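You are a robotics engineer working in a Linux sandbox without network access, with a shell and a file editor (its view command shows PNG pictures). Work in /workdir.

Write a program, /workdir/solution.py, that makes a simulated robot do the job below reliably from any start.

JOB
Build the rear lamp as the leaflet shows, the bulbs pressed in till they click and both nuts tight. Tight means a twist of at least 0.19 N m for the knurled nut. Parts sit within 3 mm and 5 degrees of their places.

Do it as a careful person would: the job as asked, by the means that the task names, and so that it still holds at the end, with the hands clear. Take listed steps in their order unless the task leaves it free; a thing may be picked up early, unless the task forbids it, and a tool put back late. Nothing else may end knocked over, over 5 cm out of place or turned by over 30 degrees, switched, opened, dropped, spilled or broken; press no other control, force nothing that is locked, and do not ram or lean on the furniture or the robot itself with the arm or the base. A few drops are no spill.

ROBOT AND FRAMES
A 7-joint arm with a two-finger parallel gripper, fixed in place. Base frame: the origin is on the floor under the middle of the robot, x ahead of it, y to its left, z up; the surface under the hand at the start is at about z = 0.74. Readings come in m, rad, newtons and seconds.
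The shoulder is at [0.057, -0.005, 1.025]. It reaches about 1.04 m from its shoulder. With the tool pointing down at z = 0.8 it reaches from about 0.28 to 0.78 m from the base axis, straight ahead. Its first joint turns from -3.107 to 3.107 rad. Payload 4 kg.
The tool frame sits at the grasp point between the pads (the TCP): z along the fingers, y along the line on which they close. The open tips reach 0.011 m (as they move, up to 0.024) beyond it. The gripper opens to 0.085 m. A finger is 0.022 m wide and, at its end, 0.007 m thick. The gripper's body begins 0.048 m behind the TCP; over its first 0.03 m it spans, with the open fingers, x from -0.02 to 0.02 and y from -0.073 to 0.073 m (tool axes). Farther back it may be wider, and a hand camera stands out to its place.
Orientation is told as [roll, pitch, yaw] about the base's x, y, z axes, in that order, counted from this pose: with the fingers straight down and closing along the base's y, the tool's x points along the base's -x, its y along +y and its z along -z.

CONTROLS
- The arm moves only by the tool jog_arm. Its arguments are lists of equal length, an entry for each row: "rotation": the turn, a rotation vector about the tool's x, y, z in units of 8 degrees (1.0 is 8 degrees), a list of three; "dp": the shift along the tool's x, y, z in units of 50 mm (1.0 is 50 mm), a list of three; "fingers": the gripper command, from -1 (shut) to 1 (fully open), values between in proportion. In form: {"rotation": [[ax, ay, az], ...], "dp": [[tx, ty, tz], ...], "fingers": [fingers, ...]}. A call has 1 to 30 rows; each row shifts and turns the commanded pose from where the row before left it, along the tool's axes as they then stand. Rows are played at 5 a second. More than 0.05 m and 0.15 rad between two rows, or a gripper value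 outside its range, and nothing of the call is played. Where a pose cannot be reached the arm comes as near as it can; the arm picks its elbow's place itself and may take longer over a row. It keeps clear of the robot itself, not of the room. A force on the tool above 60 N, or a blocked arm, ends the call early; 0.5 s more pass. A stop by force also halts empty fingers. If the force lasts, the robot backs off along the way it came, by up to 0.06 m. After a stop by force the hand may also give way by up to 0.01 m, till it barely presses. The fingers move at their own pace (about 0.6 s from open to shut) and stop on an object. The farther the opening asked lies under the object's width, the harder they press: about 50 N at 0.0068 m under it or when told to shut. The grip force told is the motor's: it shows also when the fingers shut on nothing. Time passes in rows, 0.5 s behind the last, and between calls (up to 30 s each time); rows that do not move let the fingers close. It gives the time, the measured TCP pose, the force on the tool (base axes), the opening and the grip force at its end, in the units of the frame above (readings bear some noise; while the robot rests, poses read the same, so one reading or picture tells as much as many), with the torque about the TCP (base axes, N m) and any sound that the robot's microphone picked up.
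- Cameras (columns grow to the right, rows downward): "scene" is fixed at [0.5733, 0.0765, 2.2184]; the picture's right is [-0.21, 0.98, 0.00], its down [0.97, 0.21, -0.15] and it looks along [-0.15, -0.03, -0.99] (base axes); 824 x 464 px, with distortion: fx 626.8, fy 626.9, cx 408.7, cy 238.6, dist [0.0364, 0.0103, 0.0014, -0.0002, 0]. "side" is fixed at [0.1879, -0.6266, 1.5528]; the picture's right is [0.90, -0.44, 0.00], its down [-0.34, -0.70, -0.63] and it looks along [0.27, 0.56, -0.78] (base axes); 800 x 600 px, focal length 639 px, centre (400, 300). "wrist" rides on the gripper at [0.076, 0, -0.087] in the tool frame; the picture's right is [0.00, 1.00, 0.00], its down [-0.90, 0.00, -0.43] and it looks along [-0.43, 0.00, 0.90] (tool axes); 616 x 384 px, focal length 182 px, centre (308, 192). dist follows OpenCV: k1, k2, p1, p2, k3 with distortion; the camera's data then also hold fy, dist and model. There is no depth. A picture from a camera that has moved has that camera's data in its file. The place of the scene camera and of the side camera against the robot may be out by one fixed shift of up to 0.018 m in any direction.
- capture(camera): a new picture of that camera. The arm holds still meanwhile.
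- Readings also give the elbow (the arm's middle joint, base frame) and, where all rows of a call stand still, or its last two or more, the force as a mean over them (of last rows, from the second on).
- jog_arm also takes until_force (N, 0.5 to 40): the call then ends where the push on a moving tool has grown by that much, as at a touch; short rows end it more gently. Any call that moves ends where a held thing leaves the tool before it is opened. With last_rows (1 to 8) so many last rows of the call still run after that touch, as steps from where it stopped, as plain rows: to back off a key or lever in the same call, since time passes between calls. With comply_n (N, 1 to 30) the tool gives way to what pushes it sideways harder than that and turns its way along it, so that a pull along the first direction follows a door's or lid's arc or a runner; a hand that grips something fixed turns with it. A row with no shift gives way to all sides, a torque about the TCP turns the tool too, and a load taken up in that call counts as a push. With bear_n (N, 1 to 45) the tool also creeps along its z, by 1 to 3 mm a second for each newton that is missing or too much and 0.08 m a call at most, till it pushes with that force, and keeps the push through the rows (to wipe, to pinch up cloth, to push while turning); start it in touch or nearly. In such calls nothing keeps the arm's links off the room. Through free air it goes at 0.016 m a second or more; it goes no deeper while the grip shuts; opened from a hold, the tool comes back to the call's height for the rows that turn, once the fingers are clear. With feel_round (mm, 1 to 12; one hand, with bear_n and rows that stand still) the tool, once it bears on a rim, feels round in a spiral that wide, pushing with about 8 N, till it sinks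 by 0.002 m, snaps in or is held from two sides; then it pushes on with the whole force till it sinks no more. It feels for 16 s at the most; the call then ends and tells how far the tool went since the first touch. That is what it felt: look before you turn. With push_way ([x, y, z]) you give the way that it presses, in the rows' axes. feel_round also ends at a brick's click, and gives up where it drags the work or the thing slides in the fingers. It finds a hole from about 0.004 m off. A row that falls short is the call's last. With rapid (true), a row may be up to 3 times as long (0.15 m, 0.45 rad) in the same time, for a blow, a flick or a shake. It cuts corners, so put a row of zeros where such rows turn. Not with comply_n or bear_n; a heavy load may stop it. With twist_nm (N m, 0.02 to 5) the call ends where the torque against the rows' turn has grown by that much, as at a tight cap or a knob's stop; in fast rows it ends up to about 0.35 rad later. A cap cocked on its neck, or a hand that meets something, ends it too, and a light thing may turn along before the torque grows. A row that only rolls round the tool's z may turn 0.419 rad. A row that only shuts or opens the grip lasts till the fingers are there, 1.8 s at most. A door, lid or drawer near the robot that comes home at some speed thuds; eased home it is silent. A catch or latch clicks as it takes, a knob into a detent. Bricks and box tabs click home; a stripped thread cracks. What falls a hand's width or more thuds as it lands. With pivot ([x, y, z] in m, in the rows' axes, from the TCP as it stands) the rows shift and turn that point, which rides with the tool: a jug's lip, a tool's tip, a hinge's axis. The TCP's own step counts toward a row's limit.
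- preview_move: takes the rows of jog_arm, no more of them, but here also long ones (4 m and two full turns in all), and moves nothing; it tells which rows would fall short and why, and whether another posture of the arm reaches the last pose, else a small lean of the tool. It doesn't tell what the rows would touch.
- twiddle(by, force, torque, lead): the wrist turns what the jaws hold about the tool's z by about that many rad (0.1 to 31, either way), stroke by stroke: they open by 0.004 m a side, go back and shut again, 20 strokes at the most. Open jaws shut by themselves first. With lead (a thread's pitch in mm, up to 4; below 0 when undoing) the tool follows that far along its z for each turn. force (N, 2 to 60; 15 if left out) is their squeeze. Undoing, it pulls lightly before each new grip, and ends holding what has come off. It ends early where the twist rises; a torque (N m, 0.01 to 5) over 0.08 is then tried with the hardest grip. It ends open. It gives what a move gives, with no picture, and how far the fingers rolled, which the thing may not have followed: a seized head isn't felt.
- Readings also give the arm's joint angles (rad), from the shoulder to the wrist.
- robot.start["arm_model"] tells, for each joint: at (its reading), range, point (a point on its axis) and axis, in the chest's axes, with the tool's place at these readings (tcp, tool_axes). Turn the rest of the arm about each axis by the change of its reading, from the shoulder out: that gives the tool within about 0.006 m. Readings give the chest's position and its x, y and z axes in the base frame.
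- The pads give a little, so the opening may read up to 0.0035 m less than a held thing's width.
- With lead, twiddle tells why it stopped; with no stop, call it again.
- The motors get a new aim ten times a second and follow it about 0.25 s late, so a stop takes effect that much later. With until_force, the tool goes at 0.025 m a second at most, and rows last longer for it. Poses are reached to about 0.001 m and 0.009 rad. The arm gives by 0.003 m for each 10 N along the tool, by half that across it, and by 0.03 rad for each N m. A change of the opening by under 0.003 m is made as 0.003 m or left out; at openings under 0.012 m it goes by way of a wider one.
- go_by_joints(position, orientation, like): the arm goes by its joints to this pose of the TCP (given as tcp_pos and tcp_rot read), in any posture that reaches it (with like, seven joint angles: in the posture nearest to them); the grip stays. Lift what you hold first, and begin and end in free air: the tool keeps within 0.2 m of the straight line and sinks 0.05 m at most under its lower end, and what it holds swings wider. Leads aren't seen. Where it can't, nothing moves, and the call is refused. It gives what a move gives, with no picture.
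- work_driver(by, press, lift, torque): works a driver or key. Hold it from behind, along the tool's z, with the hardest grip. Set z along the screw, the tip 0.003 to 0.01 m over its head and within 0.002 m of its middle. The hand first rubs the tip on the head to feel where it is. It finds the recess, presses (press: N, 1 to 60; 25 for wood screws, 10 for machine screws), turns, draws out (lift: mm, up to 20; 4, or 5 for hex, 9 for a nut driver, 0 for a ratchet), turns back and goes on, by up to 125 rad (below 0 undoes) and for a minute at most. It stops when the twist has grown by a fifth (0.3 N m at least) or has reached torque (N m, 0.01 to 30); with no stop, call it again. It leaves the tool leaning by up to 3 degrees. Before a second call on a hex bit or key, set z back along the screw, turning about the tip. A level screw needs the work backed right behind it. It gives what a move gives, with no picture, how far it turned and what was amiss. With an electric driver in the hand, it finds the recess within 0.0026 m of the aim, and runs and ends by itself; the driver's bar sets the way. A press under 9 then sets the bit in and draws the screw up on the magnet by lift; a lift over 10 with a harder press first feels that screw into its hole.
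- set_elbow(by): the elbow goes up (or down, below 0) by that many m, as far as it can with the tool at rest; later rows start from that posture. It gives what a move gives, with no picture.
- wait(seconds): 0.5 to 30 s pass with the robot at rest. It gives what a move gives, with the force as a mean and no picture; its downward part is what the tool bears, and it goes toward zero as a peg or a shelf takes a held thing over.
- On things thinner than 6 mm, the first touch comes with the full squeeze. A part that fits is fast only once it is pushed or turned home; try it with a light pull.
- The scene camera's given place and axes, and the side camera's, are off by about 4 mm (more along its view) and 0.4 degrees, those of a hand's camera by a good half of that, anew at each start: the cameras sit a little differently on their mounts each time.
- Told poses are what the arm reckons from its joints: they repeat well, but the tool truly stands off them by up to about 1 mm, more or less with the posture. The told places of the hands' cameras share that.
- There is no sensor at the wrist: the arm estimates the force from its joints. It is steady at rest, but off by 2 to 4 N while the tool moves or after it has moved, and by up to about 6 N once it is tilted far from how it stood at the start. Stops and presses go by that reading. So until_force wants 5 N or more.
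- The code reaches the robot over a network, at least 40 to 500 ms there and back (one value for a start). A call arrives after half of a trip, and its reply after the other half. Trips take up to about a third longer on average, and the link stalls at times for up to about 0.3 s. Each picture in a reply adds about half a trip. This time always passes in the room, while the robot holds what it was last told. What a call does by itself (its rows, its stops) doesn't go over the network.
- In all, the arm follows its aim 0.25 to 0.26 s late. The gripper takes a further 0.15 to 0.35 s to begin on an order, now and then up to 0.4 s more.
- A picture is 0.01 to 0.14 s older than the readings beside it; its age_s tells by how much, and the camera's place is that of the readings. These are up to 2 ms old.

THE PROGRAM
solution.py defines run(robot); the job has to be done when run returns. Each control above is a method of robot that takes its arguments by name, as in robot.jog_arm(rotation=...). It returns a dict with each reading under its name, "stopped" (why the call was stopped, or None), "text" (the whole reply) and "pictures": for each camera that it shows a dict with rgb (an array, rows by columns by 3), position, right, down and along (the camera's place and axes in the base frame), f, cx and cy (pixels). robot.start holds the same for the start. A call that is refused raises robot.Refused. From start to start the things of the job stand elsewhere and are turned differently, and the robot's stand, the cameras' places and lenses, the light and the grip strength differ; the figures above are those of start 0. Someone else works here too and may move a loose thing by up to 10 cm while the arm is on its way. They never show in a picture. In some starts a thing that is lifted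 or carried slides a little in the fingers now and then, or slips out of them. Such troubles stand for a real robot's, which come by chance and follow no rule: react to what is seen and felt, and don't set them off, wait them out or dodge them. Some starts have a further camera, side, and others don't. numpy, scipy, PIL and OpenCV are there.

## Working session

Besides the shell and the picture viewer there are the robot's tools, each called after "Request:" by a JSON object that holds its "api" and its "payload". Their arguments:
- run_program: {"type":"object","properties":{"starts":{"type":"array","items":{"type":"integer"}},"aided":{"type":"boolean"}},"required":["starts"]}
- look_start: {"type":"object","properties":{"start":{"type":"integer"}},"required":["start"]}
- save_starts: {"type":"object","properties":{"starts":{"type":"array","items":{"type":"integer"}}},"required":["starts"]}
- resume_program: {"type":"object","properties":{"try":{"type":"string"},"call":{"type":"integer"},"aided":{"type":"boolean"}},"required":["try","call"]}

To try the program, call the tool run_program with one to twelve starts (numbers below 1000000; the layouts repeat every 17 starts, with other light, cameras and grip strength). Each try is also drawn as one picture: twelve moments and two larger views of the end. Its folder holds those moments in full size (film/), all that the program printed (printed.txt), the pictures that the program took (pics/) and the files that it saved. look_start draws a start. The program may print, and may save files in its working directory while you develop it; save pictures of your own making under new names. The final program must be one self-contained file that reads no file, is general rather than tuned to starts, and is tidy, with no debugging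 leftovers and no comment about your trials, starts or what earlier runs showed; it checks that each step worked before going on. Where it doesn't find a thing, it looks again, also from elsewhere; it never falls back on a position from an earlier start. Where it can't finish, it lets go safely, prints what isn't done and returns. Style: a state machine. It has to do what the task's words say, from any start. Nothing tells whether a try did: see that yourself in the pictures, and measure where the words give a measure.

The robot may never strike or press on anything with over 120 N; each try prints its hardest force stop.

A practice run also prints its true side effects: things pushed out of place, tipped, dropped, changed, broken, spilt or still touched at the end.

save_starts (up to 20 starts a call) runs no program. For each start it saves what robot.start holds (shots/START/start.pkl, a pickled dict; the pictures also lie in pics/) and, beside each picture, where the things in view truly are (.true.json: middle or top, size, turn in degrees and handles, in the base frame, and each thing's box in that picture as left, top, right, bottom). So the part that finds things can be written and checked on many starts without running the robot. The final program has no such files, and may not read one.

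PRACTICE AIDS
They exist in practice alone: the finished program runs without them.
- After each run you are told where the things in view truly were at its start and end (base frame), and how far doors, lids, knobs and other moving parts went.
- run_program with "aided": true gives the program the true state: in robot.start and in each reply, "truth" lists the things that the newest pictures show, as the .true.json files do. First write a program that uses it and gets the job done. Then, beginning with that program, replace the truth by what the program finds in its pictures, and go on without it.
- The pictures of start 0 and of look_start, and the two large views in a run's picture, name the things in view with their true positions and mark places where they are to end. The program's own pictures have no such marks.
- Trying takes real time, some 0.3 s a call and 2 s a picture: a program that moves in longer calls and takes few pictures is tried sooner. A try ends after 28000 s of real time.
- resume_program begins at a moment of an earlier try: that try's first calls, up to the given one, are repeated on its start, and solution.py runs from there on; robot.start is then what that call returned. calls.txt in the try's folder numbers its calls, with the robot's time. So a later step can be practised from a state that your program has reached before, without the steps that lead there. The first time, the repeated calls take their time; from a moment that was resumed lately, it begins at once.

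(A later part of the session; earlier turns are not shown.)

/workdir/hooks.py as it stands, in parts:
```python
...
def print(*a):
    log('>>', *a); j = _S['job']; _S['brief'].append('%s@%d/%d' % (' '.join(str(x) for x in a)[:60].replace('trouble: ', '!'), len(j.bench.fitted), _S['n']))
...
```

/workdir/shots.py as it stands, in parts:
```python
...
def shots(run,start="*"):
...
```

```bash
cd /workdir; cat hooks.py resume.py ed.py dev.py shots.py stats.py t27.py t28.py; ls runs | tail -40; nproc; free -g
```

```text
# ==== practice hooks (never part of the final file)
import pickle, time, traceback, builtins, io, base64, zlib
np.set_printoptions(precision=4, suppress=True, linewidth=220)
_S = {'shots': [], 'job': None, 'state': '', 'truth': None, 'n': 0, 'snaps': {}, 'log': None, 'brief': []}
def log(*a):
    _S['log'].write(' '.join(str(x) for x in a) + '\n'); _S['log'].flush()
def print(*a):
    log('>>', *a); j = _S['job']; _S['brief'].append('%s@%d/%d' % (' '.join(str(x) for x in a)[:60].replace('trouble: ', '!'), len(j.bench.fitted), _S['n']))
def _true(part):
    return [t for t in (_S['truth'] or []) if part.name in t['name']]
def _parts(): return list({id(p): p for p, _ in STEPS}.values())
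def _plain(o):
    if isinstance(o, Part): return ('@part', o.name)
    if isinstance(o, (Pose, Mount, Bench, Grasp)): return ('@obj', type(o).__name__, {k: _plain(v) for k, v in o.__dict__.items()})
    if isinstance(o, (View, _Spy, Job, Hand, Arm, Kinematics)): return ('@skip',)
    if isinstance(o, np.ndarray): return o
    if callable(o): return ('@state', getattr(o, '__name__', ''))
    if isinstance(o, (list, tuple)): return type(o)(_plain(x) for x in o)
    if isinstance(o, dict): return {k: _plain(v) for k, v in o.items() if k not in ('pictures',)}
    return o
def _fancy(o, job):
    if isinstance(o, tuple) and o and isinstance(o[0], str) and o[0][:1] == '@':
        if o[0] == '@part': return next(p for p in _parts() if p.name == o[1])
        if o[0] == '@state': return getattr(job, o[1], None)
        if o[0] == '@skip': return None
        C = globals()[o[1]]; x = C() if C is not Grasp else object.__new__(C); x.__dict__.update({k: _fancy(v, job) for k, v in o[2].items()}); return x
    if isinstance(o, (list, tuple)): return type(o)(_fancy(x, job) for x in o)
    if isinstance(o, dict): return {k: _fancy(v, job) for k, v in o.items()}
    return o
class _Spy:
    def __init__(self, robot, start): self._r = robot; self.start = start; self.Refused = robot.Refused
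    def __getattr__(self, name):
        f = getattr(self._r, name)
        def call(**kw):
            r = f(**kw); _S['n'] += 1
            if r.get('truth') is not None and (name == 'capture' and kw['camera'] == 'wrist'): _S['truth'] = r['truth']
            if name == 'capture':
                j = _S['job']; p = dict(r['pictures'][kw['camera']]); m = j.hand.mount
                p['rgb'] = cv2.imencode('.png', p['rgb'])[1]
                _S['shots'].append(dict(tag='%s %s' % (_S['state'], kw['camera']), pic=p, width=j.arm.width, mount=(m.true.p, m.true.R), cam=kw['camera'], call=_S['n'], truth=r.get('truth'), step=len(j.bench.fitted), shift=j.hand.fixed.get(kw['camera']),
                    joints=j.arm.joints, lamp=j.bench.lamp and (j.bench.lamp.p, j.bench.lamp.R), leaflet=j.bench.leaflet and (j.bench.leaflet.p, j.bench.leaflet.R), held=j.hand.held and (j.hand.held.p, j.hand.held.R), pose=j.pose and (j.pose.p, j.pose.R)))
            elif r.get('stopped') or r.get('heard') or name == 'twiddle' or _S['state'] in VERBOSE:
                st = r.get('stopped') or ''
                log('      #%d %s t=%.0f p=%s F=%s T=%s w=%.4f/%.0f stop=%r heard=%r %s' % (_S['n'], name, r['clock'], r['tcp_pos'], r['wrist_force'], r['torque'], r['width'], r['gripper_force'], 'touch' if 'as was asked' in st else st[:200], r.get('heard'), r.get('fingers rolled', '')))
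                if 'left the tool' in st: _S['brief'].append('SLIP(%s)' % _S['state'])
            return r
        return call
VERBOSE = ('draw_near',)
def _wrap_state(name):
    f = getattr(Job, name)
    def g(self):
        _S['state'] = name; a = self.arm
        _S['snaps'][_S['n']] = (name, [_plain(o.__dict__) for o in (self, self.hand, self.arm)])
        log('[%s] step %d call %d shot %d t=%.0f p=%s q=%s' % (name, len(self.bench.fitted), _S['n'], len(_S['shots']), a.reply['clock'], a.pose.p.round(3), a.joints.round(1)))
        t0 = time.process_time(); r = f(self)
        if name == 'survey' or name == 'calibrate':
            m = self.hand.mount
            log('    lamp', self.bench.lamp.p, round(self.bench.lamp.yaw, 4), 'leaflet', self.bench.leaflet.p, round(self.bench.leaflet.yaw, 2), 'mount', ((m.true.p - m.told.p) * 1000).round(1), (turn_of(m.true.R @ m.told.R.T) * 1000).round(1))
        if name == 'find' and self.pose: log('    found', self.part.name, self.pose(self.part.body.mean(0)), 'tilt %.2f' % math.acos(min(1, self.pose.R[2, 2])), [(t['centre'], t['tilt']) for t in _true(self.part)], 'cpu %.1f' % (time.process_time() - t0))
        if name == 'plan':
            g_ = self.part.grasps(self.pose)[self.choice]
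            log('    grasp', self.choice, 'cost %.2f risk %.2f ease %.2f pitch %.2f w %.3f/%.3f' % (g_.cost, self.bench.risk(g_.tool, g_.opening, g_.width, [self.view]), self.kin.ease(g_.tool), g_.tool.tilt, g_.width, g_.opening), 'rest', self.resting_place and self.resting_place.p, 'plates', len(self.bench.plates), 'cpu %.1f' % (time.process_time() - t0))
        if name == 'bring' and self.hand.carries: log('    lined up', ((self.bench.lamp.inv() @ a.pose @ self.hand.held)([(0, 0, 0), (self.part.lever, 0, 0)]).ravel() * 1000).round(1))
        if name == 'check':
            log('    seen', self.pose and (self.bench.lamp.inv()(self.pose.p) * 1000 - vec(self.x, 0, self.part.seat) * 1000).round(1), self.pose and round(self.pose.tilt, 3), r.__name__)
            if _S['truth']: log('    true', [(self.bench.lamp.inv()(t['centre']) * 1000).round(1).tolist() + [t['tilt']] for t in _true(self.part)])
        return r
    g.__name__ = name; setattr(Job, name, g)
for _n in 'survey calibrate find plan take draw_near lay_down bring insert press run_down run_down_further check tighten recover give_up withdraw report'.split():
    _wrap_state(_n)
_fp, _cal, _fh, _height, _letgo, _fallen, _go, _play = fit_pose, calibrate, fit_held, Job.height, Hand.let_go, Bench.locate_fallen, Hand.go, Arm.play
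def fit_pose(sights, guess, sigma, reaches=(6, 3, 1.5, 1.5)):
    P, f = _fp(sights, guess, sigma, reaches)
    if _S['state'] not in ('find', 'plan'): log('      fit', np.round(f.x * 1000, 1), 'share %.2f n %d' % (f.share, f.count))
    return P, f
def fit_held(view, part, holds):
    h, slid = _fh(view, part, holds); held = holds[0]
    c = vec(0, 0, (part.body[:, 2].max() + part.body[:, 2].min()) / 2)
    T = _true(part); tt = min(T, key=lambda t: norm(vec(*t['centre']) - view.tool.p)) if T else None
    log('      held', (held(c) * 1000).round(1), 'now', h and ((h(c) - held(c)) * 1000).round(1), h and round(math.degrees((view.tool @ h).tilt), 1), 'SLID' if slid else '',
        'TRUE', tt and ((view.tool.inv()(tt['centre']) - held(c)) * 1000).round(1), tt and tt['tilt'])
    if slid or not h: _S['brief'].append('%s@%d' % ('slid' if slid else 'unseen', len(_S['job'].bench.fitted)))
    return h, slid
def height(self):
    h = _height(self); log('      height %.1f (enough %.1f)' % (h * 1000, self.part.enough * 1000)); return h
Job.height = height
def let_go(self, gap=0.006):
    _letgo(self, gap)
    if _S['state'] == 'tighten' and _S['truth']:
        self.look(); log('    nuts', [((self.bench.lamp.inv()(t['centre']) * 1000).round(1).tolist(), t.get('yaw'), t['tilt']) for t in _true(NUT)])
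Hand.let_go = let_go
def locate_fallen(self, views, part, near, radius=0.13):
    t0 = time.process_time(); p = _fallen(self, views, part, near, radius)
    log('      fallen near', near, '->', p and p(part.body.mean(0)), p and p.R[:, 2], [(t['centre'], t['tilt']) for t in _true(part)], 'cpu %.1f' % (time.process_time() - t0)); return p
Bench.locate_fallen = locate_fallen
DROPS = {}
def go(self, goal):
    step = len(self.bench.fitted)
    _S['drop'] = DROPS.pop(step) if _S['state'] == 'bring' and self.carries and step in DROPS else None
    return _go(self, goal)
def play(self, path, **options):
    t = _S.pop('drop', None)
    if t is not None:
        k = max(1, int(len(path) * t)); _play(self, path[:k]); log('    INJECTED DROP at', self.pose.p, _S['job'].bench.lamp.inv()(self.pose.p)); _S['brief'].append('DROP')
        self.robot.jog_arm(rotation=[[0, 0, 0]] * 3, dp=[[0, 0, 0]] * 3, fingers=[min(1.0, 2 * (self.width + 0.012) / OPEN - 1)] * 3)
        self.load_width = None; raise Slip('the part left the fingers')
    return _play(self, path, **options)
Hand.go, Arm.play = go, play
def calibrate(views, mount, housing):
    r = _cal(views, mount, housing); log('      cal', np.round(r[2].x * 1000, 1), 'share %.2f n %d' % (r[2].share, r[2].count)); return r
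def run(robot):
    _S['log'] = open('log.txt', 'w'); start = dict(robot.start); snap = None
    if 'SNAPSHOT' in globals():
        first, _S['n'], snap = pickle.loads(zlib.decompress(base64.b64decode(SNAPSHOT))); start = {**first, **{k: v for k, v in start.items() if k not in ('pictures', 'arm_model')}}
    else: first = {**start, 'pictures': dict.fromkeys(start['pictures'])}
    job = _S['job'] = Job(_Spy(robot, start))
    if 'PLAN_DROPS' in globals(): DROPS.update(PLAN_DROPS(np.random.default_rng(zlib.crc32(repr(first['joint angles']).encode() + bytes(np.asarray(robot.start['pictures']['scene']['rgb'][::50, ::50]).ravel()) if not snap else b'')))); log('drops', DROPS)
    try:
        if snap:
            for o, d in zip((job, job.hand, job.arm), snap[1]):
                o.__dict__.update({k: _fancy(v, job) for k, v in d.items() if not (isinstance(v, tuple) and v == ('@skip',)) and k != 'survey_views'})
            job.bench = job.hand.bench
            state = getattr(job, snap[0])
            if 'RESUME' in globals(): state = RESUME(job) or state
            job.run(state)
        else: job.run(job.survey)
    except BaseException: log(traceback.format_exc()); builtins.print(traceback.format_exc()[-600:])
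    finally:
        pickle.dump(_S['shots'], open('shots.pkl', 'wb')); pickle.dump((first, _S['snaps']), open('snaps.pkl', 'wb')); builtins.print('; '.join(_S['brief'])[-700:])
"""resume.py RUN.START CALL [extra files]: builds solution.py to go on from that snapshot"""
import sys, pickle, glob, zlib, base64, subprocess
run, start = sys.argv[1].split('.'); call = int(sys.argv[2])
d = glob.glob(f'/workdir/runs/{int(run):03d}_start{start}')[0]
first, snaps = pickle.load(open(d + '/snaps.pkl', 'rb'))
open('/workdir/v/snap.py', 'w').write('\nSNAPSHOT = %r\n' % base64.b64encode(zlib.compress(pickle.dumps((first, call, snaps[call])))).decode())
subprocess.run(['/workdir/build.sh', 'hooks.py', 'v/snap.py', *sys.argv[3:]]); print(d, snaps[call][0])
def sub(f,a,b):
    f='/workdir/src/'+f if '/' not in f else f
    s=open(f).read(); assert s.count(a)==1,(f,a,s.count(a)); open(f,'w').write(s.replace(a,b))
def cut(f,a,b,new):
    f='/workdir/src/'+f if '/' not in f else f
    s=open(f).read(); i=s.index(a); j=s.index(b,i+1) if b else len(s); open(f,'w').write(s[:i]+new+s[j:])
import pickle, sys, glob, os, json
src=''.join(open(f).read() for f in sorted(glob.glob('/workdir/src/*.py')))
exec(compile(src,'/workdir/v/all.py','exec')); open('/workdir/v/all.py','w').write(src)
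np.set_printoptions(precision=4,suppress=True,linewidth=200)
def draw(view,pts,sc=3,crop=None,im=None,col=(255,0,255)):
    if im is None: im=cv2.resize(view.rgb.clip(0,255).astype(np.uint8),None,fx=sc,fy=sc,interpolation=cv2.INTER_CUBIC)
    if pts is not None and len(pts):
        for (u,v),s in zip(view.project(pts),view.sees(pts)):
            if abs(u)<5000 and abs(v)<5000: cv2.circle(im,(int(round(((u+0.5)*sc-0.5)*16)),int(round(((v+0.5)*sc-0.5)*16))),14,col if s else (255,255,0),-1,cv2.LINE_AA,4)
    if crop is not None: im=im[int(crop[1]*sc):int(crop[3]*sc),int(crop[0]*sc):int(crop[2]*sc)]
    return im
def around(view,pt,half,hy=None):
    u,v=view.project(np.array(pt)); hy=hy or half
    u=int(np.clip(u,half,view.size[0]-half)); v=int(np.clip(v,hy,view.size[1]-hy)); return (u-half,v-hy,u+half,v+hy)
def sheet(f,ims,cols,labels=None):
    h=max(i.shape[0] for i in ims); w=max(i.shape[1] for i in ims)
    rows=(len(ims)+cols-1)//cols; M=np.zeros((rows*h,cols*w,3),np.uint8)
    for k,i in enumerate(ims):
        M[k//cols*h:k//cols*h+i.shape[0],k%cols*w:k%cols*w+i.shape[1]]=i if i.ndim==3 else i[...,None]
        if labels: cv2.putText(M,str(labels[k]),(k%cols*w+3,k//cols*h+14),0,0.5,(255,255,0),1)
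    cv2.imwrite(f,M[:,:,::-1])
def rounded(hl,hw,rc,z,step=0.006):
    P=[];T=[]
    for s in (1,-1):
        for x in np.linspace(-1,1,41)*(hl-rc): P.append((x,s*hw,z)); T.append((-s,0,0))
        for y in np.linspace(-1,1,7)*(hw-rc): P.append((s*hl,y,z)); T.append((0,s,0))
        for t in (1,-1):
            for a in np.linspace(0.25,1.32,3): P.append((s*(hl-rc+rc*math.cos(a)),t*(hw-rc+rc*math.sin(a)),z)); T.append((-t*math.sin(a),s*math.cos(a),0))
    T=np.array(T,float); return np.array(P),T,np.cross(T,UP)
def fit_general(views,geo,p0,sig,reaches=(6,3,1.5,1.5),least=10):
    """geo(p,i)->(points,tangents,use,camera)"""
    names=list(sig); s=np.array([sig[k] for k in names]); u=np.zeros(len(s))
    P=lambda u:{**p0,**{k:p0.get(k,0)+u[j]*s[j] for j,k in enumerate(names)}}
    for reach in reaches:
        M=[]
        for i,v in enumerate(views):
            pts,tan,use,cam=geo(P(u),i); v.camera=cam
            px,n,st,seen=v.find_edges(pts,tan,reach); g=use&seen&(st>least); M.append((g,px[g],n[g]))
        def res(u,split=False):
            p=P(u); out=[]
            for i,v in enumerate(views):
                pts,_,_,cam=geo(p,i); g,px,n=M[i]; out.append(np.einsum('ij,ij->i',v.project(pts[g],cam)-px,n)+p.get('bias',0))
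            return out if split else np.concatenate(out)
        sc=max(0.3,reach/4)
        for _ in range(3):
            r=res(u); J=np.stack([(res(u+1e-3*e)-r)*1e3 for e in np.eye(len(u))],1)
            for _ in range(4):
                w=1/(1+(r/sc)**2)/(3*sc)**2; H=J.T@(J*w[:,None])+np.eye(len(u)); st=-np.linalg.solve(H,J.T@(w*r)+u); u=u+st; r=r+J@st
    return P(u),res(u,True),dict(zip(names,np.sqrt(np.diag(np.linalg.inv(H)))*s))
import sys
from dev import *
def shots(run,start="*"):
    out=[]
    for s in pickle.load(open(glob.glob(f'/workdir/runs/{int(run):03d}_start{start}/shots.pkl')[0],'rb')):
        m=Mount()
        if isinstance(s,tuple):
            m.true=Pose(s[3],s[4]); v=View(s[1],s[2],m); v.tag=s[0]
        else:
            m.true=Pose(*s['mount']); p=dict(s['pic']); p['rgb']=cv2.imdecode(p['rgb'],1); s['pic']=p
            v=View(p,s['width'],m) if s['cam']=='wrist' else View(p); v.tag=s['tag']; v.s=s
            for k in('lamp','leaflet','held','pose'): setattr(v,k,s[k] and Pose(*s[k]))
            v.step=s['step']; v.truth=s['truth']; v.part=STEPS[min(v.step,10)][0]
        out.append(v)
    return out
def model(v,part,P): return P(part.edges(P.inv()(v.camera.p)).points)
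class FakeRobot:
    class Refused(Exception): pass
def fake_job(start,v):
    R=FakeRobot(); R.start=pickle.load(open(f'/workdir/shots/{start}/start.pkl','rb')); j=Job(R)
    j.bench.lamp=v.lamp; j.bench.leaflet=v.leaflet; j.bench.fitted=STEPS[:v.step]; j.view=v; return j
if __name__=='__main__':
    V=shots(*sys.argv[1].split("."))
    if len(sys.argv)>2:
        idx=eval(sys.argv[2]); crop=eval(sys.argv[3]); sc=float(sys.argv[4]); cols=int(sys.argv[5])
        sheet('v/a.png',[draw(V[i],None,sc,crop) for i in idx],cols,[f'{i} {V[i].tag}' for i in idx])
    else: print([(i,v.tag) for i,v in enumerate(V)])
import sys,glob,re,collections
for d in sorted(glob.glob(f'runs/{int(sys.argv[1]):03d}_*'),key=lambda d:int(d.split('start')[1])):
    L=[(m.group(1),int(m.group(2)),int(m.group(3)),int(m.group(4))) for m in re.finditer(r'^\[(\w+)\] step (\d+) call (\d+) shot \d+ t=(\d+)',open(d+'/log.txt').read(),re.M)]
    J=[int(l.split()[0]) for l in open(d+'/calls.txt') if 'go_by' in l]
    where=[next((f'{s}{k}' for s,k,c,t in L[::-1] if c<j),'') for j in J][2:]
    ins=collections.Counter(k for s,k,c,t in L if s=='insert'); lay=collections.Counter(k for s,k,c,t in L if s=='lay_down')
    print(d[9:],'inserts',''.join(str(min(ins[k],9)) for k in range(11)),'lay',''.join(str(min(lay[k],9)) for k in range(11)),'joints',' '.join(where))
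from shots import *
D=[]
for run in sys.argv[1:]:
  for d in sorted(glob.glob(f'runs/{int(run):03d}_*')):
    s=int(d.split('start')[1])
    try: S=pickle.load(open(d+'/shots.pkl','rb'))
    except Exception as e: continue
    first=None; k=0
    for i,e in enumerate(S):
        if e['tag'].startswith('take'): first=None
        if e['tag'] in('bring wrist','insert wrist') and e['truth']:
            if first is None: first=e['held']; k+=1
            part=STEPS[e['step']][0]
            T=[t for t in e['truth'] if part.name in t['name']]
            if not T: continue
            t=min(T,key=lambda t:norm(vec(*t['centre'])-e['pic']['position']))
            D.append(dict(start=f'{run}.{s}',i=i,hold=k,s=e,first=first,true=t))
pickle.dump(D,open('v/held.pkl','wb')); print(len(D))
from shots import *
D=pickle.load(open('v/held.pkl','rb'))
def load(e):
    s=e['s']; m=Mount(); m.true=Pose(*s['mount']); p=dict(s['pic']); p['rgb']=cv2.imdecode(p['rgb'],1)
    v=View(p,s['width'],m); v.part=STEPS[s['step']][0]; v.tag=s['tag']; v.lamp=Pose(*s['lamp']); return v
def axes(v):
    across=v.tool.R[:,1]; ahead=unit(np.cross(across,UP)); return np.array([ahead,across,np.cross(ahead,across)])
def centre(part): return vec(0,0,(part.body[:,2].max()+part.body[:,2].min())/2)
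if __name__=='__main__':
  key=None
  for e in D:
    v=load(e); part=v.part
    if sys.argv[1] not in part.name: continue
    if key!=(e['start'],e['hold']): key=(e['start'],e['hold']); holds=[Pose(*e['first'])]; print(); print('%2d %-6s'%(e['start'],part.name[:6]),end=' '); n=0
    n+=1
    if n>3: continue
    h,slid=fit_held(v,part,holds)
    if slid: holds.append(h)
    c=centre(part); A=axes(v); t=vec(*e['true']['centre']); a0=(v.tool@holds[0])(c)
    f=lambda x:'(%4.1f %4.1f %4.1f)'%tuple(1000*A@x)
    print('| true',f(t-a0),'t%d'%e['true']['tilt'],'err',f((v.tool@h)(c)-t) if h else None,'t%d'%round(math.degrees((v.tool@h).tilt)) if h else '','S' if slid else ' ',end=' ')
006_start0
007_start0
008_start0
009_start0
010_start0
011_start0
012_start0
013_start0
015_start0
016_start4
016_start5
016_start6
016_start8
017_start4
018_start4
019_start1
019_start10
019_start11
019_start12
019_start13
019_start2
019_start3
019_start5
019_start6
019_start7
019_start8
019_start9
020_start10
020_start12
020_start13
020_start14
020_start15
020_start16
020_start4
020_start5
020_start6
020_start7
020_start8
021_start16
022_start16
2
               total        used        free      shared  buff/cache   available
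Mem:               3           0           3           0           0           3
Swap:              0           0           0
```

```bash
cd /workdir; for s in 4 5 12; do echo == $s; sed -n '/^\[tighten\]/,$p' runs/020_start$s/log.txt | cut -c1-330; done; python3 t28.py bezel | cut -c1-260; python3 t28.py gasket | cut -c1-260;  python3 t28.py refl | cut -c1-260
```

```text
== 4
[tighten] step 11 call 492 shot 109 t=1061 p=[0.506 0.258 0.884] q=[ 0.9  0.7  0.6  1.5 -0.5  1.1 -2.4]
      #499 twiddle t=1107 p=[0.5055, 0.2584, 0.8239] F=[-0.2, 1.2, -2.3] T=[-0.37, -0.13, -0.16] w=0.0391/0 stop='the twist at the wrist rose to the torque asked for' heard=None 4.712
    nuts [([-125.1, 1.5, 31.2], -15.0, 0), ([124.5, 0.7, 32.2], 5.0, 0)]
      #508 twiddle t=1149 p=[0.3281, 0.4348, 0.8243] F=[-0.3, -1.2, -1.8] T=[-0.05, 0.08, -0.15] w=0.0380/0 stop='the twist at the wrist rose to the torque asked for' heard=None 3.508
    nuts [([-125.1, 1.5, 31.2], -15.0, 0), ([124.5, 0.7, 31.2], 168.0, 0)]
      #519 twiddle t=1192 p=[0.5053, 0.2587, 0.8243] F=[-0.7, 0.9, -2.8] T=[-0.01, -0.09, -0.02] w=0.0380/0 stop='the twist at the wrist rose to the torque asked for' heard=None 3.718
    nuts [([-125.1, 1.5, 31.2], -17.0, 0), ([124.5, 0.7, 31.2], 168.0, 0)]
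      #529 twiddle t=1218 p=[0.3292, 0.4362, 0.8248] F=[0.8, 1.4, -2.8] T=[-0.33, 0.16, -0.09] w=0.0380/0 stop='the twist at the wrist rose to the torque asked for' heard=None 0.14
    nuts [([-125.1, 1.5, 31.2], -17.0, 0), ([124.5, 0.7, 31.2], 153.0, 0)]
      #540 twiddle t=1244 p=[0.5059, 0.2589, 0.8248] F=[-0.5, 2.8, -1.5] T=[-0.67, -0.11, -0.19] w=0.0380/0 stop='the twist at the wrist rose to the torque asked for' heard=None 0.017
    nuts [([-125.1, 1.5, 31.2], -17.0, 0), ([124.5, 0.7, 31.2], 153.0, 0)]
      #547 twiddle t=1265 p=[0.3294, 0.4361, 0.8246] F=[-0.6, 0.9, -2.7] T=[-0.08, -0.05, -0.04] w=0.0391/0 stop='the twist at the wrist rose to the torque asked for' heard=None 0.035
    nuts [([-125.1, 1.5, 31.2], -17.0, 0), ([124.5, 0.7, 31.2], 151.0, 0)]
[withdraw] step 11 call 551 shot 115 t=1269 p=[0.329 0.436 0.885] q=[ 0.9  0.6 -0.2  1.5  0.1  1.  -0.3]
[report] step 11 call 553 shot 115 t=1272 p=[0.322 0.425 1.12 ] q=[ 0.9  0.5 -0.2  1.   0.1  1.7 -0.3]
>> the lamp is built
== 5
[tighten] step 11 call 515 shot 109 t=1177 p=[0.505 0.4   0.886] q=[ 0.7  0.8 -0.1  1.1  0.1  1.2 -0.4]
      #522 twiddle t=1217 p=[0.5061, 0.3999, 0.8236] F=[0.9, 0.0, -0.2] T=[-0.03, 0.26, -0.04] w=0.0383/0 stop='the twist at the wrist rose to the torque asked for' heard=None 4.712
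    nuts [([-125.4, 0.1, 31.0], 52.0, 0), ([123.5, -0.5, 32.0], 156.0, 0)]
      #531 twiddle t=1261 p=[0.3282, 0.5764, 0.8238] F=[1.9, 0.0, -1.6] T=[0.01, 0.45, 0.06] w=0.0392/0 stop='the twist at the wrist rose to the torque asked for' heard=None 3.648
    nuts [([-125.4, 0.1, 31.0], 52.0, 0), ([123.5, -0.5, 31.0], -55.0, 0)]
      #539 twiddle t=1283 p=[0.5057, 0.4, 0.824] F=[2.7, 0.0, -1.0] T=[-0.05, 0.5, 0.01] w=0.0381/0 stop='the twist at the wrist rose to the torque asked for' heard=None 0.017
    nuts [([-125.4, 0.1, 31.0], 52.0, 0), ([123.5, -0.5, 31.0], -55.0, 0)]
      #546 twiddle t=1305 p=[0.3281, 0.5764, 0.8248] F=[1.8, 0.5, -1.0] T=[-0.13, 0.48, -0.06] w=0.0392/0 stop='the twist at the wrist rose to the torque asked for' heard=None 0.192
    nuts [([-125.4, 0.1, 31.0], 52.0, 0), ([123.5, -0.5, 31.0], -59.0, 0)]
[withdraw] step 11 call 550 shot 113 t=1308 p=[0.328 0.576 0.885] q=[ 1.1  0.9 -0.1  0.9  0.1  1.3 -0.4]
[report] step 11 call 552 shot 113 t=1312 p=[0.271 0.454 1.12 ] q=[ 1.   0.5 -0.2  1.   0.1  1.7 -0.4]
>> the lamp is built
== 12
[tighten] step 11 call 543 shot 125 t=1118 p=[ 0.489 -0.125  0.888] q=[ 0.4  0.7  1.1  1.8 -0.7  1.1 -2.7]
      #547 twiddle t=1167 p=[0.4904, -0.1252, 0.8236] F=[-0.5, -0.2, -0.1] T=[0.04, -0.21, 0.08] w=0.0387/0 stop='the twist at the wrist rose to the torque asked for' heard=None 4.241
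    nuts [([125.4, 0.6, 32.1], 18.0, 0), ([-124.6, 0.1, 31.1], -120.0, 0)]
      #557 twiddle t=1208 p=[0.4904, 0.1249, 0.824] F=[-1.7, 0.8, -0.7] T=[-0.19, -0.47, 0.04] w=0.0393/0 stop='the twist at the wrist rose to the torque asked for' heard=None 3.683
    nuts [([125.4, 0.6, 31.1], 173.0, 0), ([-124.6, 0.1, 31.1], -120.0, 0)]
      #565 twiddle t=1229 p=[0.4897, -0.125, 0.8248] F=[-0.3, -0.2, 0.7] T=[-0.04, -0.27, 0.02] w=0.0380/0 stop='the twist at the wrist rose to the torque asked for' heard=None 0.017
    nuts [([125.4, 0.6, 31.1], 173.0, 0), ([-124.6, 0.1, 31.1], -120.0, 0)]
      #576 twiddle t=1255 p=[0.4896, 0.1248, 0.8253] F=[1.2, 0.1, 0.2] T=[-0.07, -0.07, -0.08] w=0.0385/0 stop='the twist at the wrist rose to the torque asked for' heard=None 0.122
    nuts [([125.4, 0.6, 31.1], 164.0, 0), ([-124.6, 0.1, 31.1], -120.0, 0)]
[withdraw] step 11 call 580 shot 129 t=1258 p=[0.49  0.125 0.885] q=[ 0.3  0.5  0.1  1.8 -0.1  0.9 -0.3]
[report] step 11 call 582 shot 129 t=1261 p=[0.489 0.125 1.12 ] q=[ 0.3  0.3  0.1  1.2 -0.   1.6 -0.3]
>> the lamp is built


Traceback (most recent call last):
  File "/workdir/t28.py", line 14, in <module>
    if key!=(e['start'],e['hold']): key=(e['start'],e['hold']); holds=[Pose(*e['first'])]; print(); print('%2d %-6s'%(e['start'],part.name[:6]),end=' '); n=0
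                                                                                                          ~~~~~~~~~~^~~~~~~~~~~~~~~~~~~~~~~~~~~
TypeError: %d format: a real number is required, not str
Traceback (most recent call last):
  File "/workdir/t28.py", line 14, in <module>
    if key!=(e['start'],e['hold']): key=(e['start'],e['hold']); holds=[Pose(*e['first'])]; print(); print('%2d %-6s'%(e['start'],part.name[:6]),end=' '); n=0
                                                                                                          ~~~~~~~~~~^~~~~~~~~~~~~~~~~~~~~~~~~~~
TypeError: %d format: a real number is required, not str
Traceback (most recent call last):
  File "/workdir/t28.py", line 14, in <module>
    if key!=(e['start'],e['hold']): key=(e['start'],e['hold']); holds=[Pose(*e['first'])]; print(); print('%2d %-6s'%(e['start'],part.name[:6]),end=' '); n=0
                                                                                                          ~~~~~~~~~~^~~~~~~~~~~~~~~~~~~~~~~~~~~
TypeError: %d format: a real number is required, not str
```

```bash
cd /workdir; ls runs/020_start4; cat runs/020_start4/printed.txt | tail -30; grep -n "truth\|yaw" -m3 runs/020_start4/log.txt | cut -c1-300; python3 - <<'E'
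from shots import *
V=shots(20,4)
print(V[-1].truth)
E
```

```text
calls.txt
film
film.png
log.txt
pics
printed.txt
shots.pkl
snaps.pkl
solution.py
!the bulb is no longer where it was@2/112; slid@2; slid@8; slid@10; the lamp is built@11/553
[{'name': 'lamp gasket', 'centre': [0.417, 0.348, 0.774], 'size': [0.28, 0.058, 0.004], 'yaw': -45.0, 'tilt': 0, 'foot_top_z': [0.772, 0.776]}, {'name': 'lamp reflector', 'centre': [0.417, 0.346, 0.784], 'size': [0.28, 0.058, 0.016], 'yaw': 135.0, 'tilt': 0, 'foot_top_z': [0.776, 0.792]}, {'name': 'amber lens', 'centre': [0.374, 0.391, 0.802], 'size': [0.053, 0.053, 0.032], 'yaw': 105.0, 'tilt': 0, 'foot_top_z': [0.786, 0.818]}, {'name': 'red lens', 'centre': [0.417, 0.347, 0.802], 'size': [0.053, 0.053, 0.032], 'yaw': 99.0, 'tilt': 0, 'foot_top_z': [0.786, 0.818]}, {'name': 'white lens', 'centre': [0.461, 0.303, 0.802], 'size': [0.053, 0.053, 0.032], 'yaw': -126.0, 'tilt': 0, 'foot_top_z': [0.786, 0.818]}, {'name': 'lamp bezel', 'centre': [0.418, 0.347, 0.792], 'size': [0.28, 0.058, 0.006], 'yaw': -45.0, 'tilt': 0, 'foot_top_z': [0.789, 0.795]}, {'name': 'knurled nut', 'centre': [0.505, 0.258, 0.803], 'size': [0.026, 0.026, 0.017], 'yaw': -17.0, 'tilt': 0, 'foot_top_z': [0.795, 0.812]}, {'name': 'knurled nut', 'centre': [0.329, 0.435, 0.803], 'size': [0.026, 0.026, 0.017], 'yaw': 151.0, 'tilt': 0, 'foot_top_z': [0.795, 0.812]}, {'name': 'leaflet', 'centre': [0.731, 0.508, 0.873], 'size': [0.42, 0.193, 0.265], 'yaw': -44.0, 'tilt': 0, 'foot_top_z': [0.74, 1.005]}]
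```

```bash
cd /workdir; sed -i "s/'%2d %-6s'/'%6s %-6s'/" t28.py; python3 t28.py bezel | cut -c1-230; python3 t28.py gasket | cut -c1-230;  python3 t28.py refl | cut -c1-230
```

```text
  19.1 bezel  | true (-0.6  1.6 -0.0) t0 err ( 0.0 -1.5 -0.2) t0   | true (-0.2  2.3 -0.0) t0 err (-0.3 -2.2 -0.0) t0   
 19.11 bezel  | true ( 0.8  1.5 -0.6) t0 err ( 0.0 -1.4  0.7) t0   | true ( 0.9  1.3 -0.7) t0 err (-0.0 -1.1  0.7) t0   
  19.2 bezel  | true (-0.1  1.0 -0.2) t0 err (-0.4 -0.9  0.5) t0   | true (-0.2  0.8  0.2) t0 err (-0.3 -0.7  0.1) t0   | true ( 0.2  0.7 -0.7) t0 err (-0.8 -0.6  1.0) t0   
  19.3 bezel  | true (-0.6  0.1 -1.5) t0 err ( 0.2 -0.2  1.0) t0   | true (-1.3  0.1 -1.3) t0 err ( 1.0 -0.2  0.8) t0   | true (-1.0 -0.2 -1.5) t0 err ( 0.6  0.0  1.1) t0   
  19.5 bezel  | true (-0.3 -0.1 -4.1) t3 err ( 0.9  0.1  1.1) t3 S | true (-0.0 -0.8 -4.0) t3 err ( 0.6  0.8  0.8) t2   | true (-0.2 -0.3 -3.5) t1 err ( 1.2  0.3 -0.0) t2   
  19.9 bezel  | true ( 0.5  0.3 -0.5) t0 err (-0.2 -0.3  0.6) t0   | true ( 0.3  0.1  0.2) t0 err (-0.1 -0.1 -0.1) t0   | true ( 0.8  1.1  0.1) t0 err (-0.5 -1.0  0.1) t0   
  19.9 bezel  | true ( 1.4  0.9  0.6) t0 err (-0.8 -0.9 -0.3) t0   | true ( 1.2  0.4  0.0) t0 err (-0.6 -0.4  0.1) t0   
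 20.12 bezel  | true (-1.4 -0.2 -0.8) t0 err ( 0.6  0.2  0.4) t0   | true (-1.5 -0.2 -0.3) t0 err ( 0.8  0.1 -0.1) t0   | true (-1.5  0.2 -0.1) t0 err ( 0.9 -0.2 -0.1) t0   
 20.14 bezel  | true (-0.9 -0.2 -1.1) t0 err ( 0.9  0.1  1.1) t0   | true (-1.0  0.6 -0.4) t0 err ( 1.0 -0.6  0.3) t0   | true (-0.5 -0.1 -0.3) t0 err ( 0.5  0.0  0.2) t0   
 20.15 bezel  | true (-0.3  0.5 -0.2) t0 err ( 0.2 -0.4  0.1) t0   | true ( 0.7  0.6  0.1) t0 err (-0.8 -0.5 -0.2) t0   | true (-0.5  0.1  1.5) t2 err ( 0.2  0.0 -0.4) t2 S 
  20.4 bezel  | true ( 1.1  1.3 -0.0) t0 err ( 0.0 -1.3  0.1) t0   | true ( 1.3  0.7 -0.7) t0 err (-0.2 -0.6  0.6) t0   | true ( 0.6  1.1 -0.4) t0 err ( 0.7 -1.0  0.3) t0 S 
  20.5 bezel  | true ( 1.4 -0.5 -1.6) t1 err (-0.7  0.4  1.5) t0   | true ( 1.1 -0.2 -1.6) t1 err (-0.1  0.2  1.5) t0   | true ( 1.2 -0.2 -1.1) t0 err (-0.1  0.1  0.5) t0 S 
  20.6 bezel  | true ( 0.8 -0.7 -0.7) t0 err (-0.5  0.7  0.1) t0   | true ( 0.8 -0.8 -0.5) t0 err (-0.4  0.8  0.0) t0   | true ( 0.8 -0.7 -0.9) t0 err (-0.5  0.7  0.4) t0   
  20.8 bezel  | true ( 1.7  1.4 -3.7) t4 err (-1.5 -1.3  0.5) t3 S | true ( 1.8  1.7 -3.8) t0 err (-1.2 -1.6  0.6) t0   | true ( 1.9  1.3 -3.8) t0 err (-1.5 -1.2  1.2) t0   

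  19.1 gasket | true ( 0.6  0.7 -0.4) t0 err (-0.2 -0.9 -0.4) t0   | true ( 0.9  0.4 -1.1) t0 err (-0.2 -0.5  0.7) t0   
 19.10 gasket | true (-1.2  0.3  0.5) t1 err ( 0.6 -0.3 -0.3) t0   | true (-1.3  0.2  0.4) t1 err ( 0.8 -0.2 -0.0) t0   
 19.11 gasket | true (-0.5  0.7 -0.4) t0 err ( 0.2 -0.7  0.2) t0   | true (-0.4  0.9 -0.2) t0 err ( 0.1 -0.9  0.2) t0   
 19.12 gasket | true ( 0.1  0.6 -1.5) t0 err ( 0.2 -0.7  0.1) t0   | true ( 0.4  0.6 -1.4) t0 err ( 0.0 -0.6  0.5) t0   
  19.2 gasket | true ( 0.5  0.7 -0.4) t0 err ( 0.2 -0.8  0.4) t0   | true ( 0.7  0.4 -0.0) t0 err ( 0.1 -0.5  0.2) t0   | true ( 0.4 -0.0 -0.8) t0 err ( 0.4 -0.1  0.8) t0   
  19.3 gasket | true (-0.8 -0.2 -1.8) t0 err ( 0.4  0.1  1.0) t0   | true (-1.6 -0.1 -1.3) t1 err ( 1.1 -0.1  0.5) t0   
  19.5 gasket | true ( 0.3  0.1 -0.1) t0 err ( 1.1  0.1  1.0) t0   | true ( 0.7  0.2  0.6) t1 err ( 0.3  0.0  0.7) t0   
  19.7 gasket | true ( 1.0  1.8 -1.2) t0 err (-0.6 -1.8  0.5) t0   | true ( 1.2  1.6 -1.4) t0 err (-1.0 -1.5  1.2) t0   
  19.8 gasket | true (-0.2  1.5 -4.4) t4 err (-0.4 -1.7  1.4) t4 S | true ( 1.0  1.6 -4.0) t0 err (-1.5 -1.8  1.1) t0   
  19.9 gasket | true ( 1.4  0.6 -0.6) t1 err (-0.6 -0.8  0.4) t0   | true ( 1.6  0.4  0.2) t0 err (-0.7 -0.5 -0.2) t0   | true ( 1.9  0.3 -0.9) t0 err (-1.2 -0.4  0.7) t0   
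  19.9 gasket | true ( 1.5  0.3 -0.9) t2 err (-0.8 -0.4  0.4) t0   | true ( 1.1  0.2 -0.8) t2 err (-0.3 -0.2  0.7) t0 S 
 20.10 gasket | true (-0.7  0.1 -0.0) t1 err ( 0.3 -0.1  0.1) t0   | true (-0.3 -0.0  0.3) t1 err ( 0.2  0.0 -0.2) t0   | true (-0.6  0.2 -0.1) t1 err ( 0.3 -0.3  0.4) t1   
 20.12 gasket | true ( 0.7 -0.4 -1.6) t0 err (-1.0  0.3  0.7) t0   | true ( 0.1  0.4 -1.2) t0 err (-0.3 -0.4  0.7) t0   | true ( 0.6 -0.3 -0.9) t0 err (-0.8  0.3  0.5) t0   
 20.13 gasket | true (-1.3  0.9 -0.7) t1 err ( 1.3 -0.7  0.5) t0   | true (-1.2  0.8 -0.3) t1 err ( 1.3 -0.6  0.3) t0   | true (-0.8  0.6 -0.2) t0 err ( 0.8 -0.5  0.4) t0   
 20.14 gasket | true ( 0.6 -0.5  0.1) t2 err (-0.8  0.5  0.3) t1   | true ( 1.1 -0.1  0.3) t2 err (-1.3  0.1  0.3) t0   | true ( 1.2 -0.8  0.0) t2 err (-1.5  0.8  0.7) t0   
 20.15 gasket | true (-1.7  0.8 -2.5) t2 err ( 0.5 -0.9 -0.6) t3 S | true (-1.9  0.6 -2.6) t0 err ( 0.9 -0.7 -0.1) t0   | true (-1.3  0.8 -2.8) t0 err ( 0.2 -0.9  0.4) t0   
 20.16 gasket | true (-0.0  0.4 -2.0) t1 err ( 0.1 -0.3  1.4) t0   | true ( 0.3 -0.1 -1.8) t1 err (-0.3  0.3  1.4) t0   | true ( 0.4  0.5 -2.0) t1 err (-0.4 -0.4  1.6) t0   
  20.4 gasket | true ( 0.6  0.8 -0.7) t0 err (-0.2 -0.8  0.7) t0   | true ( 0.2  1.0 -0.3) t0 err ( 0.3 -1.0  0.4) t0   | true (-0.4  1.0 -0.8) t0 err ( 0.8 -1.1  1.0) t0   
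  20.5 gasket | true (-0.0 -0.1 -1.7) t0 err ( 0.4  0.1  1.5) t0   | true (-0.5 -0.9 -0.8) t0 err ( 0.6  0.8  1.0) t0   | true (-0.1 -0.7 -1.2) t1 err ( 0.5  0.7  1.0) t0   
  20.6 gasket | true ( 0.4  0.5 -1.4) t0 err ( 0.4 -0.5  0.9) t0   | true ( 0.4  0.3 -1.0) t0 err ( 0.2 -0.3  0.7) t0   | true ( 0.4  0.1 -1.8) t0 err (-0.1 -0.1  1.8) t0   
  20.7 gasket | true ( 1.2  0.8 -1.4) t0 err (-1.0 -0.8  0.6) t0   | true ( 0.9  0.6 -1.7) t0 err (-0.7 -0.6  1.2) t0   | true ( 0.7  1.1 -1.2) t0 err (-0.7 -1.1  1.2) t0   
  20.8 gasket | true (-0.3 -1.1 -0.3) t0 err (-0.4  1.2  0.1) t0   | true (-0.7 -0.8 -1.2) t0 err (-0.0  0.9  1.0) t0   | true (-0.6 -0.5 -1.0) t0 err (-0.0  0.6  0.9) t0   

  19.1 reflec | true ( 0.9  0.9 -0.7) t0 err (-0.6 -1.0  0.7) t0   | true ( 1.5  0.6 -0.8) t0 err (-1.2 -0.7  0.8) t0   
 19.10 reflec | true (-2.1 -0.0  0.3) t0 err ( 1.9 -0.1  0.9) t0   | true (-2.2 -0.5  0.4) t0 err ( 1.9  0.4  0.8) t0   
 19.11 reflec | true (-0.5  1.4 -1.1) t1 err (-0.5 -1.2  0.4) t1   | true (-0.4  0.9 -0.9) t0 err (-0.5 -0.7  0.2) t0   
 19.12 reflec | true (-1.2 -0.1 -9.7) t8 err ( 1.1  0.0 -0.2) t8 S | true ( 0.7 -0.2 -9.9) t1 err ( 0.4  0.2  0.4) t1   
  19.2 reflec | true (-0.7  1.0 -0.4) t0 err (-0.0 -0.8 -0.2) t0   | true (-0.7  1.8 -0.8) t0 err (-0.0 -1.6  0.3) t0   | true (-0.8  0.7 -0.8) t0 err ( 0.0 -0.5  0.2) t0   
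  19.3 reflec | true ( 0.5 -0.3 -1.4) t0 err (-0.4  0.3  1.1) t0   | true ( 0.2 -0.5 -0.6) t0 err ( 0.1  0.4  0.3) t0   
  19.5 reflec | true ( 0.3  0.3  0.0) t0 err ( 0.3 -0.3 -0.2) t0   | true (-0.1  0.1 -0.5) t0 err ( 0.8 -0.1  0.3) t0   
  19.7 reflec | true (-0.2  0.8 -0.8) t0 err (-0.3 -0.8  0.1) t0   | true ( 0.2  1.1 -0.9) t0 err (-0.6 -1.0  0.3) t0   
  19.8 reflec | true (-2.2 -1.3 -0.3) t0 err ( 1.9  1.3  0.6) t0   | true (-2.5 -1.5  0.2) t0 err ( 2.2  1.5  0.1) t0   
  19.9 reflec | true ( 2.5  1.5 -2.2) t1 err (-3.0 -1.4  2.5) t0   | true ( 3.2  0.9 -1.7) t1 err (-3.3 -0.9  1.9) t0   
 20.10 reflec | true (-3.2  0.0  0.4) t0 err ( 2.6 -0.1  0.2) t0   | true (-3.1 -0.7 -0.4) t1 err ( 2.5  0.7  1.1) t0   | true (-2.8 -0.1 -0.1) t0 err ( 2.4  0.1  0.3) t0   
 20.12 reflec | true (-0.3  0.3 -1.0) t0 err ( 0.2 -0.3  0.3) t0   | true (-0.3 -0.1 -1.5) t0 err ( 0.2  0.1  0.9) t0   | true (-0.1  0.0 -0.6) t0 err ( 0.1 -0.0  0.1) t0   
 20.13 reflec | true ( 2.4  0.3 -0.3) t0 err (-2.2 -0.1  0.3) t0   | true ( 2.1 -0.0 -0.4) t0 err (-2.1  0.2  0.6) t0   | true ( 2.3  0.3 -0.5) t0 err (-2.4 -0.1  0.6) t0   
 20.14 reflec | true ( 1.1 -0.9 -0.6) t0 err (-0.8  0.8  0.3) t0   | true ( 1.6 -1.2 -0.4) t0 err (-1.3  1.1  0.2) t0   | true ( 1.2 -0.7 -1.0) t0 err (-0.8  0.6  0.8) t0   
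 20.15 reflec | true (-0.4  0.5 -1.0) t0 err (-0.1 -0.5  0.5) t0   | true (-1.5  0.5 -0.8) t0 err ( 0.9 -0.5  0.3) t0   | true (-0.7  0.9 -1.0) t0 err ( 0.2 -0.9  0.6) t0   
 20.16 reflec | true (-0.2 -0.4 -4.1) t0 err (-0.6  0.5  1.1) t0 S | true (-0.4 -0.2 -3.7) t0 err (-0.4  0.3  0.9) t0   | true (-0.1 -0.1 -3.9) t0 err (-0.7  0.2  1.1) t0   
  20.4 reflec | true (-0.7  1.2 -0.4) t0 err (-0.1 -1.2  0.1) t0   | true (-0.8  1.1 -0.5) t0 err (-0.1 -1.1  0.2) t0   | true (-1.3  0.8 -0.4) t0 err ( 0.9 -0.7  0.2) t0   
  20.5 reflec | true ( 1.1 -0.7 -1.1) t0 err (-1.4  0.7  1.0) t0   | true ( 1.5 -0.6 -0.6) t0 err (-0.2  0.4  0.9) t1 S | true ( 1.5 -0.4 -1.2) t0 err (-0.2  0.3  1.4) t1   
  20.6 reflec | true ( 0.8 -0.8 -1.3) t0 err (-0.5  0.9  0.7) t0   | true ( 0.5 -0.4 -1.2) t0 err (-0.1  0.4  0.7) t0   | true ( 1.1 -0.5 -0.9) t0 err (-0.7  0.5  0.4) t0   
  20.7 reflec | true (-0.4  0.6 -1.7) t0 err (-0.6 -0.6  1.0) t0   | true (-0.0  0.7 -0.9) t1 err (-0.9 -0.6  0.3) t0   | true (-0.1  0.7 -0.9) t0 err (-0.8 -0.6  0.5) t0   
  20.8 reflec | true (-1.8 -1.1  0.0) t1 err ( 1.7  1.1  0.2) t0   | true (-2.6 -0.8  0.3) t0 err ( 2.5  0.8 -0.1) t0   | true (-1.6 -0.9 -0.4) t0 err ( 1.4  0.9  0.7) t0   
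```

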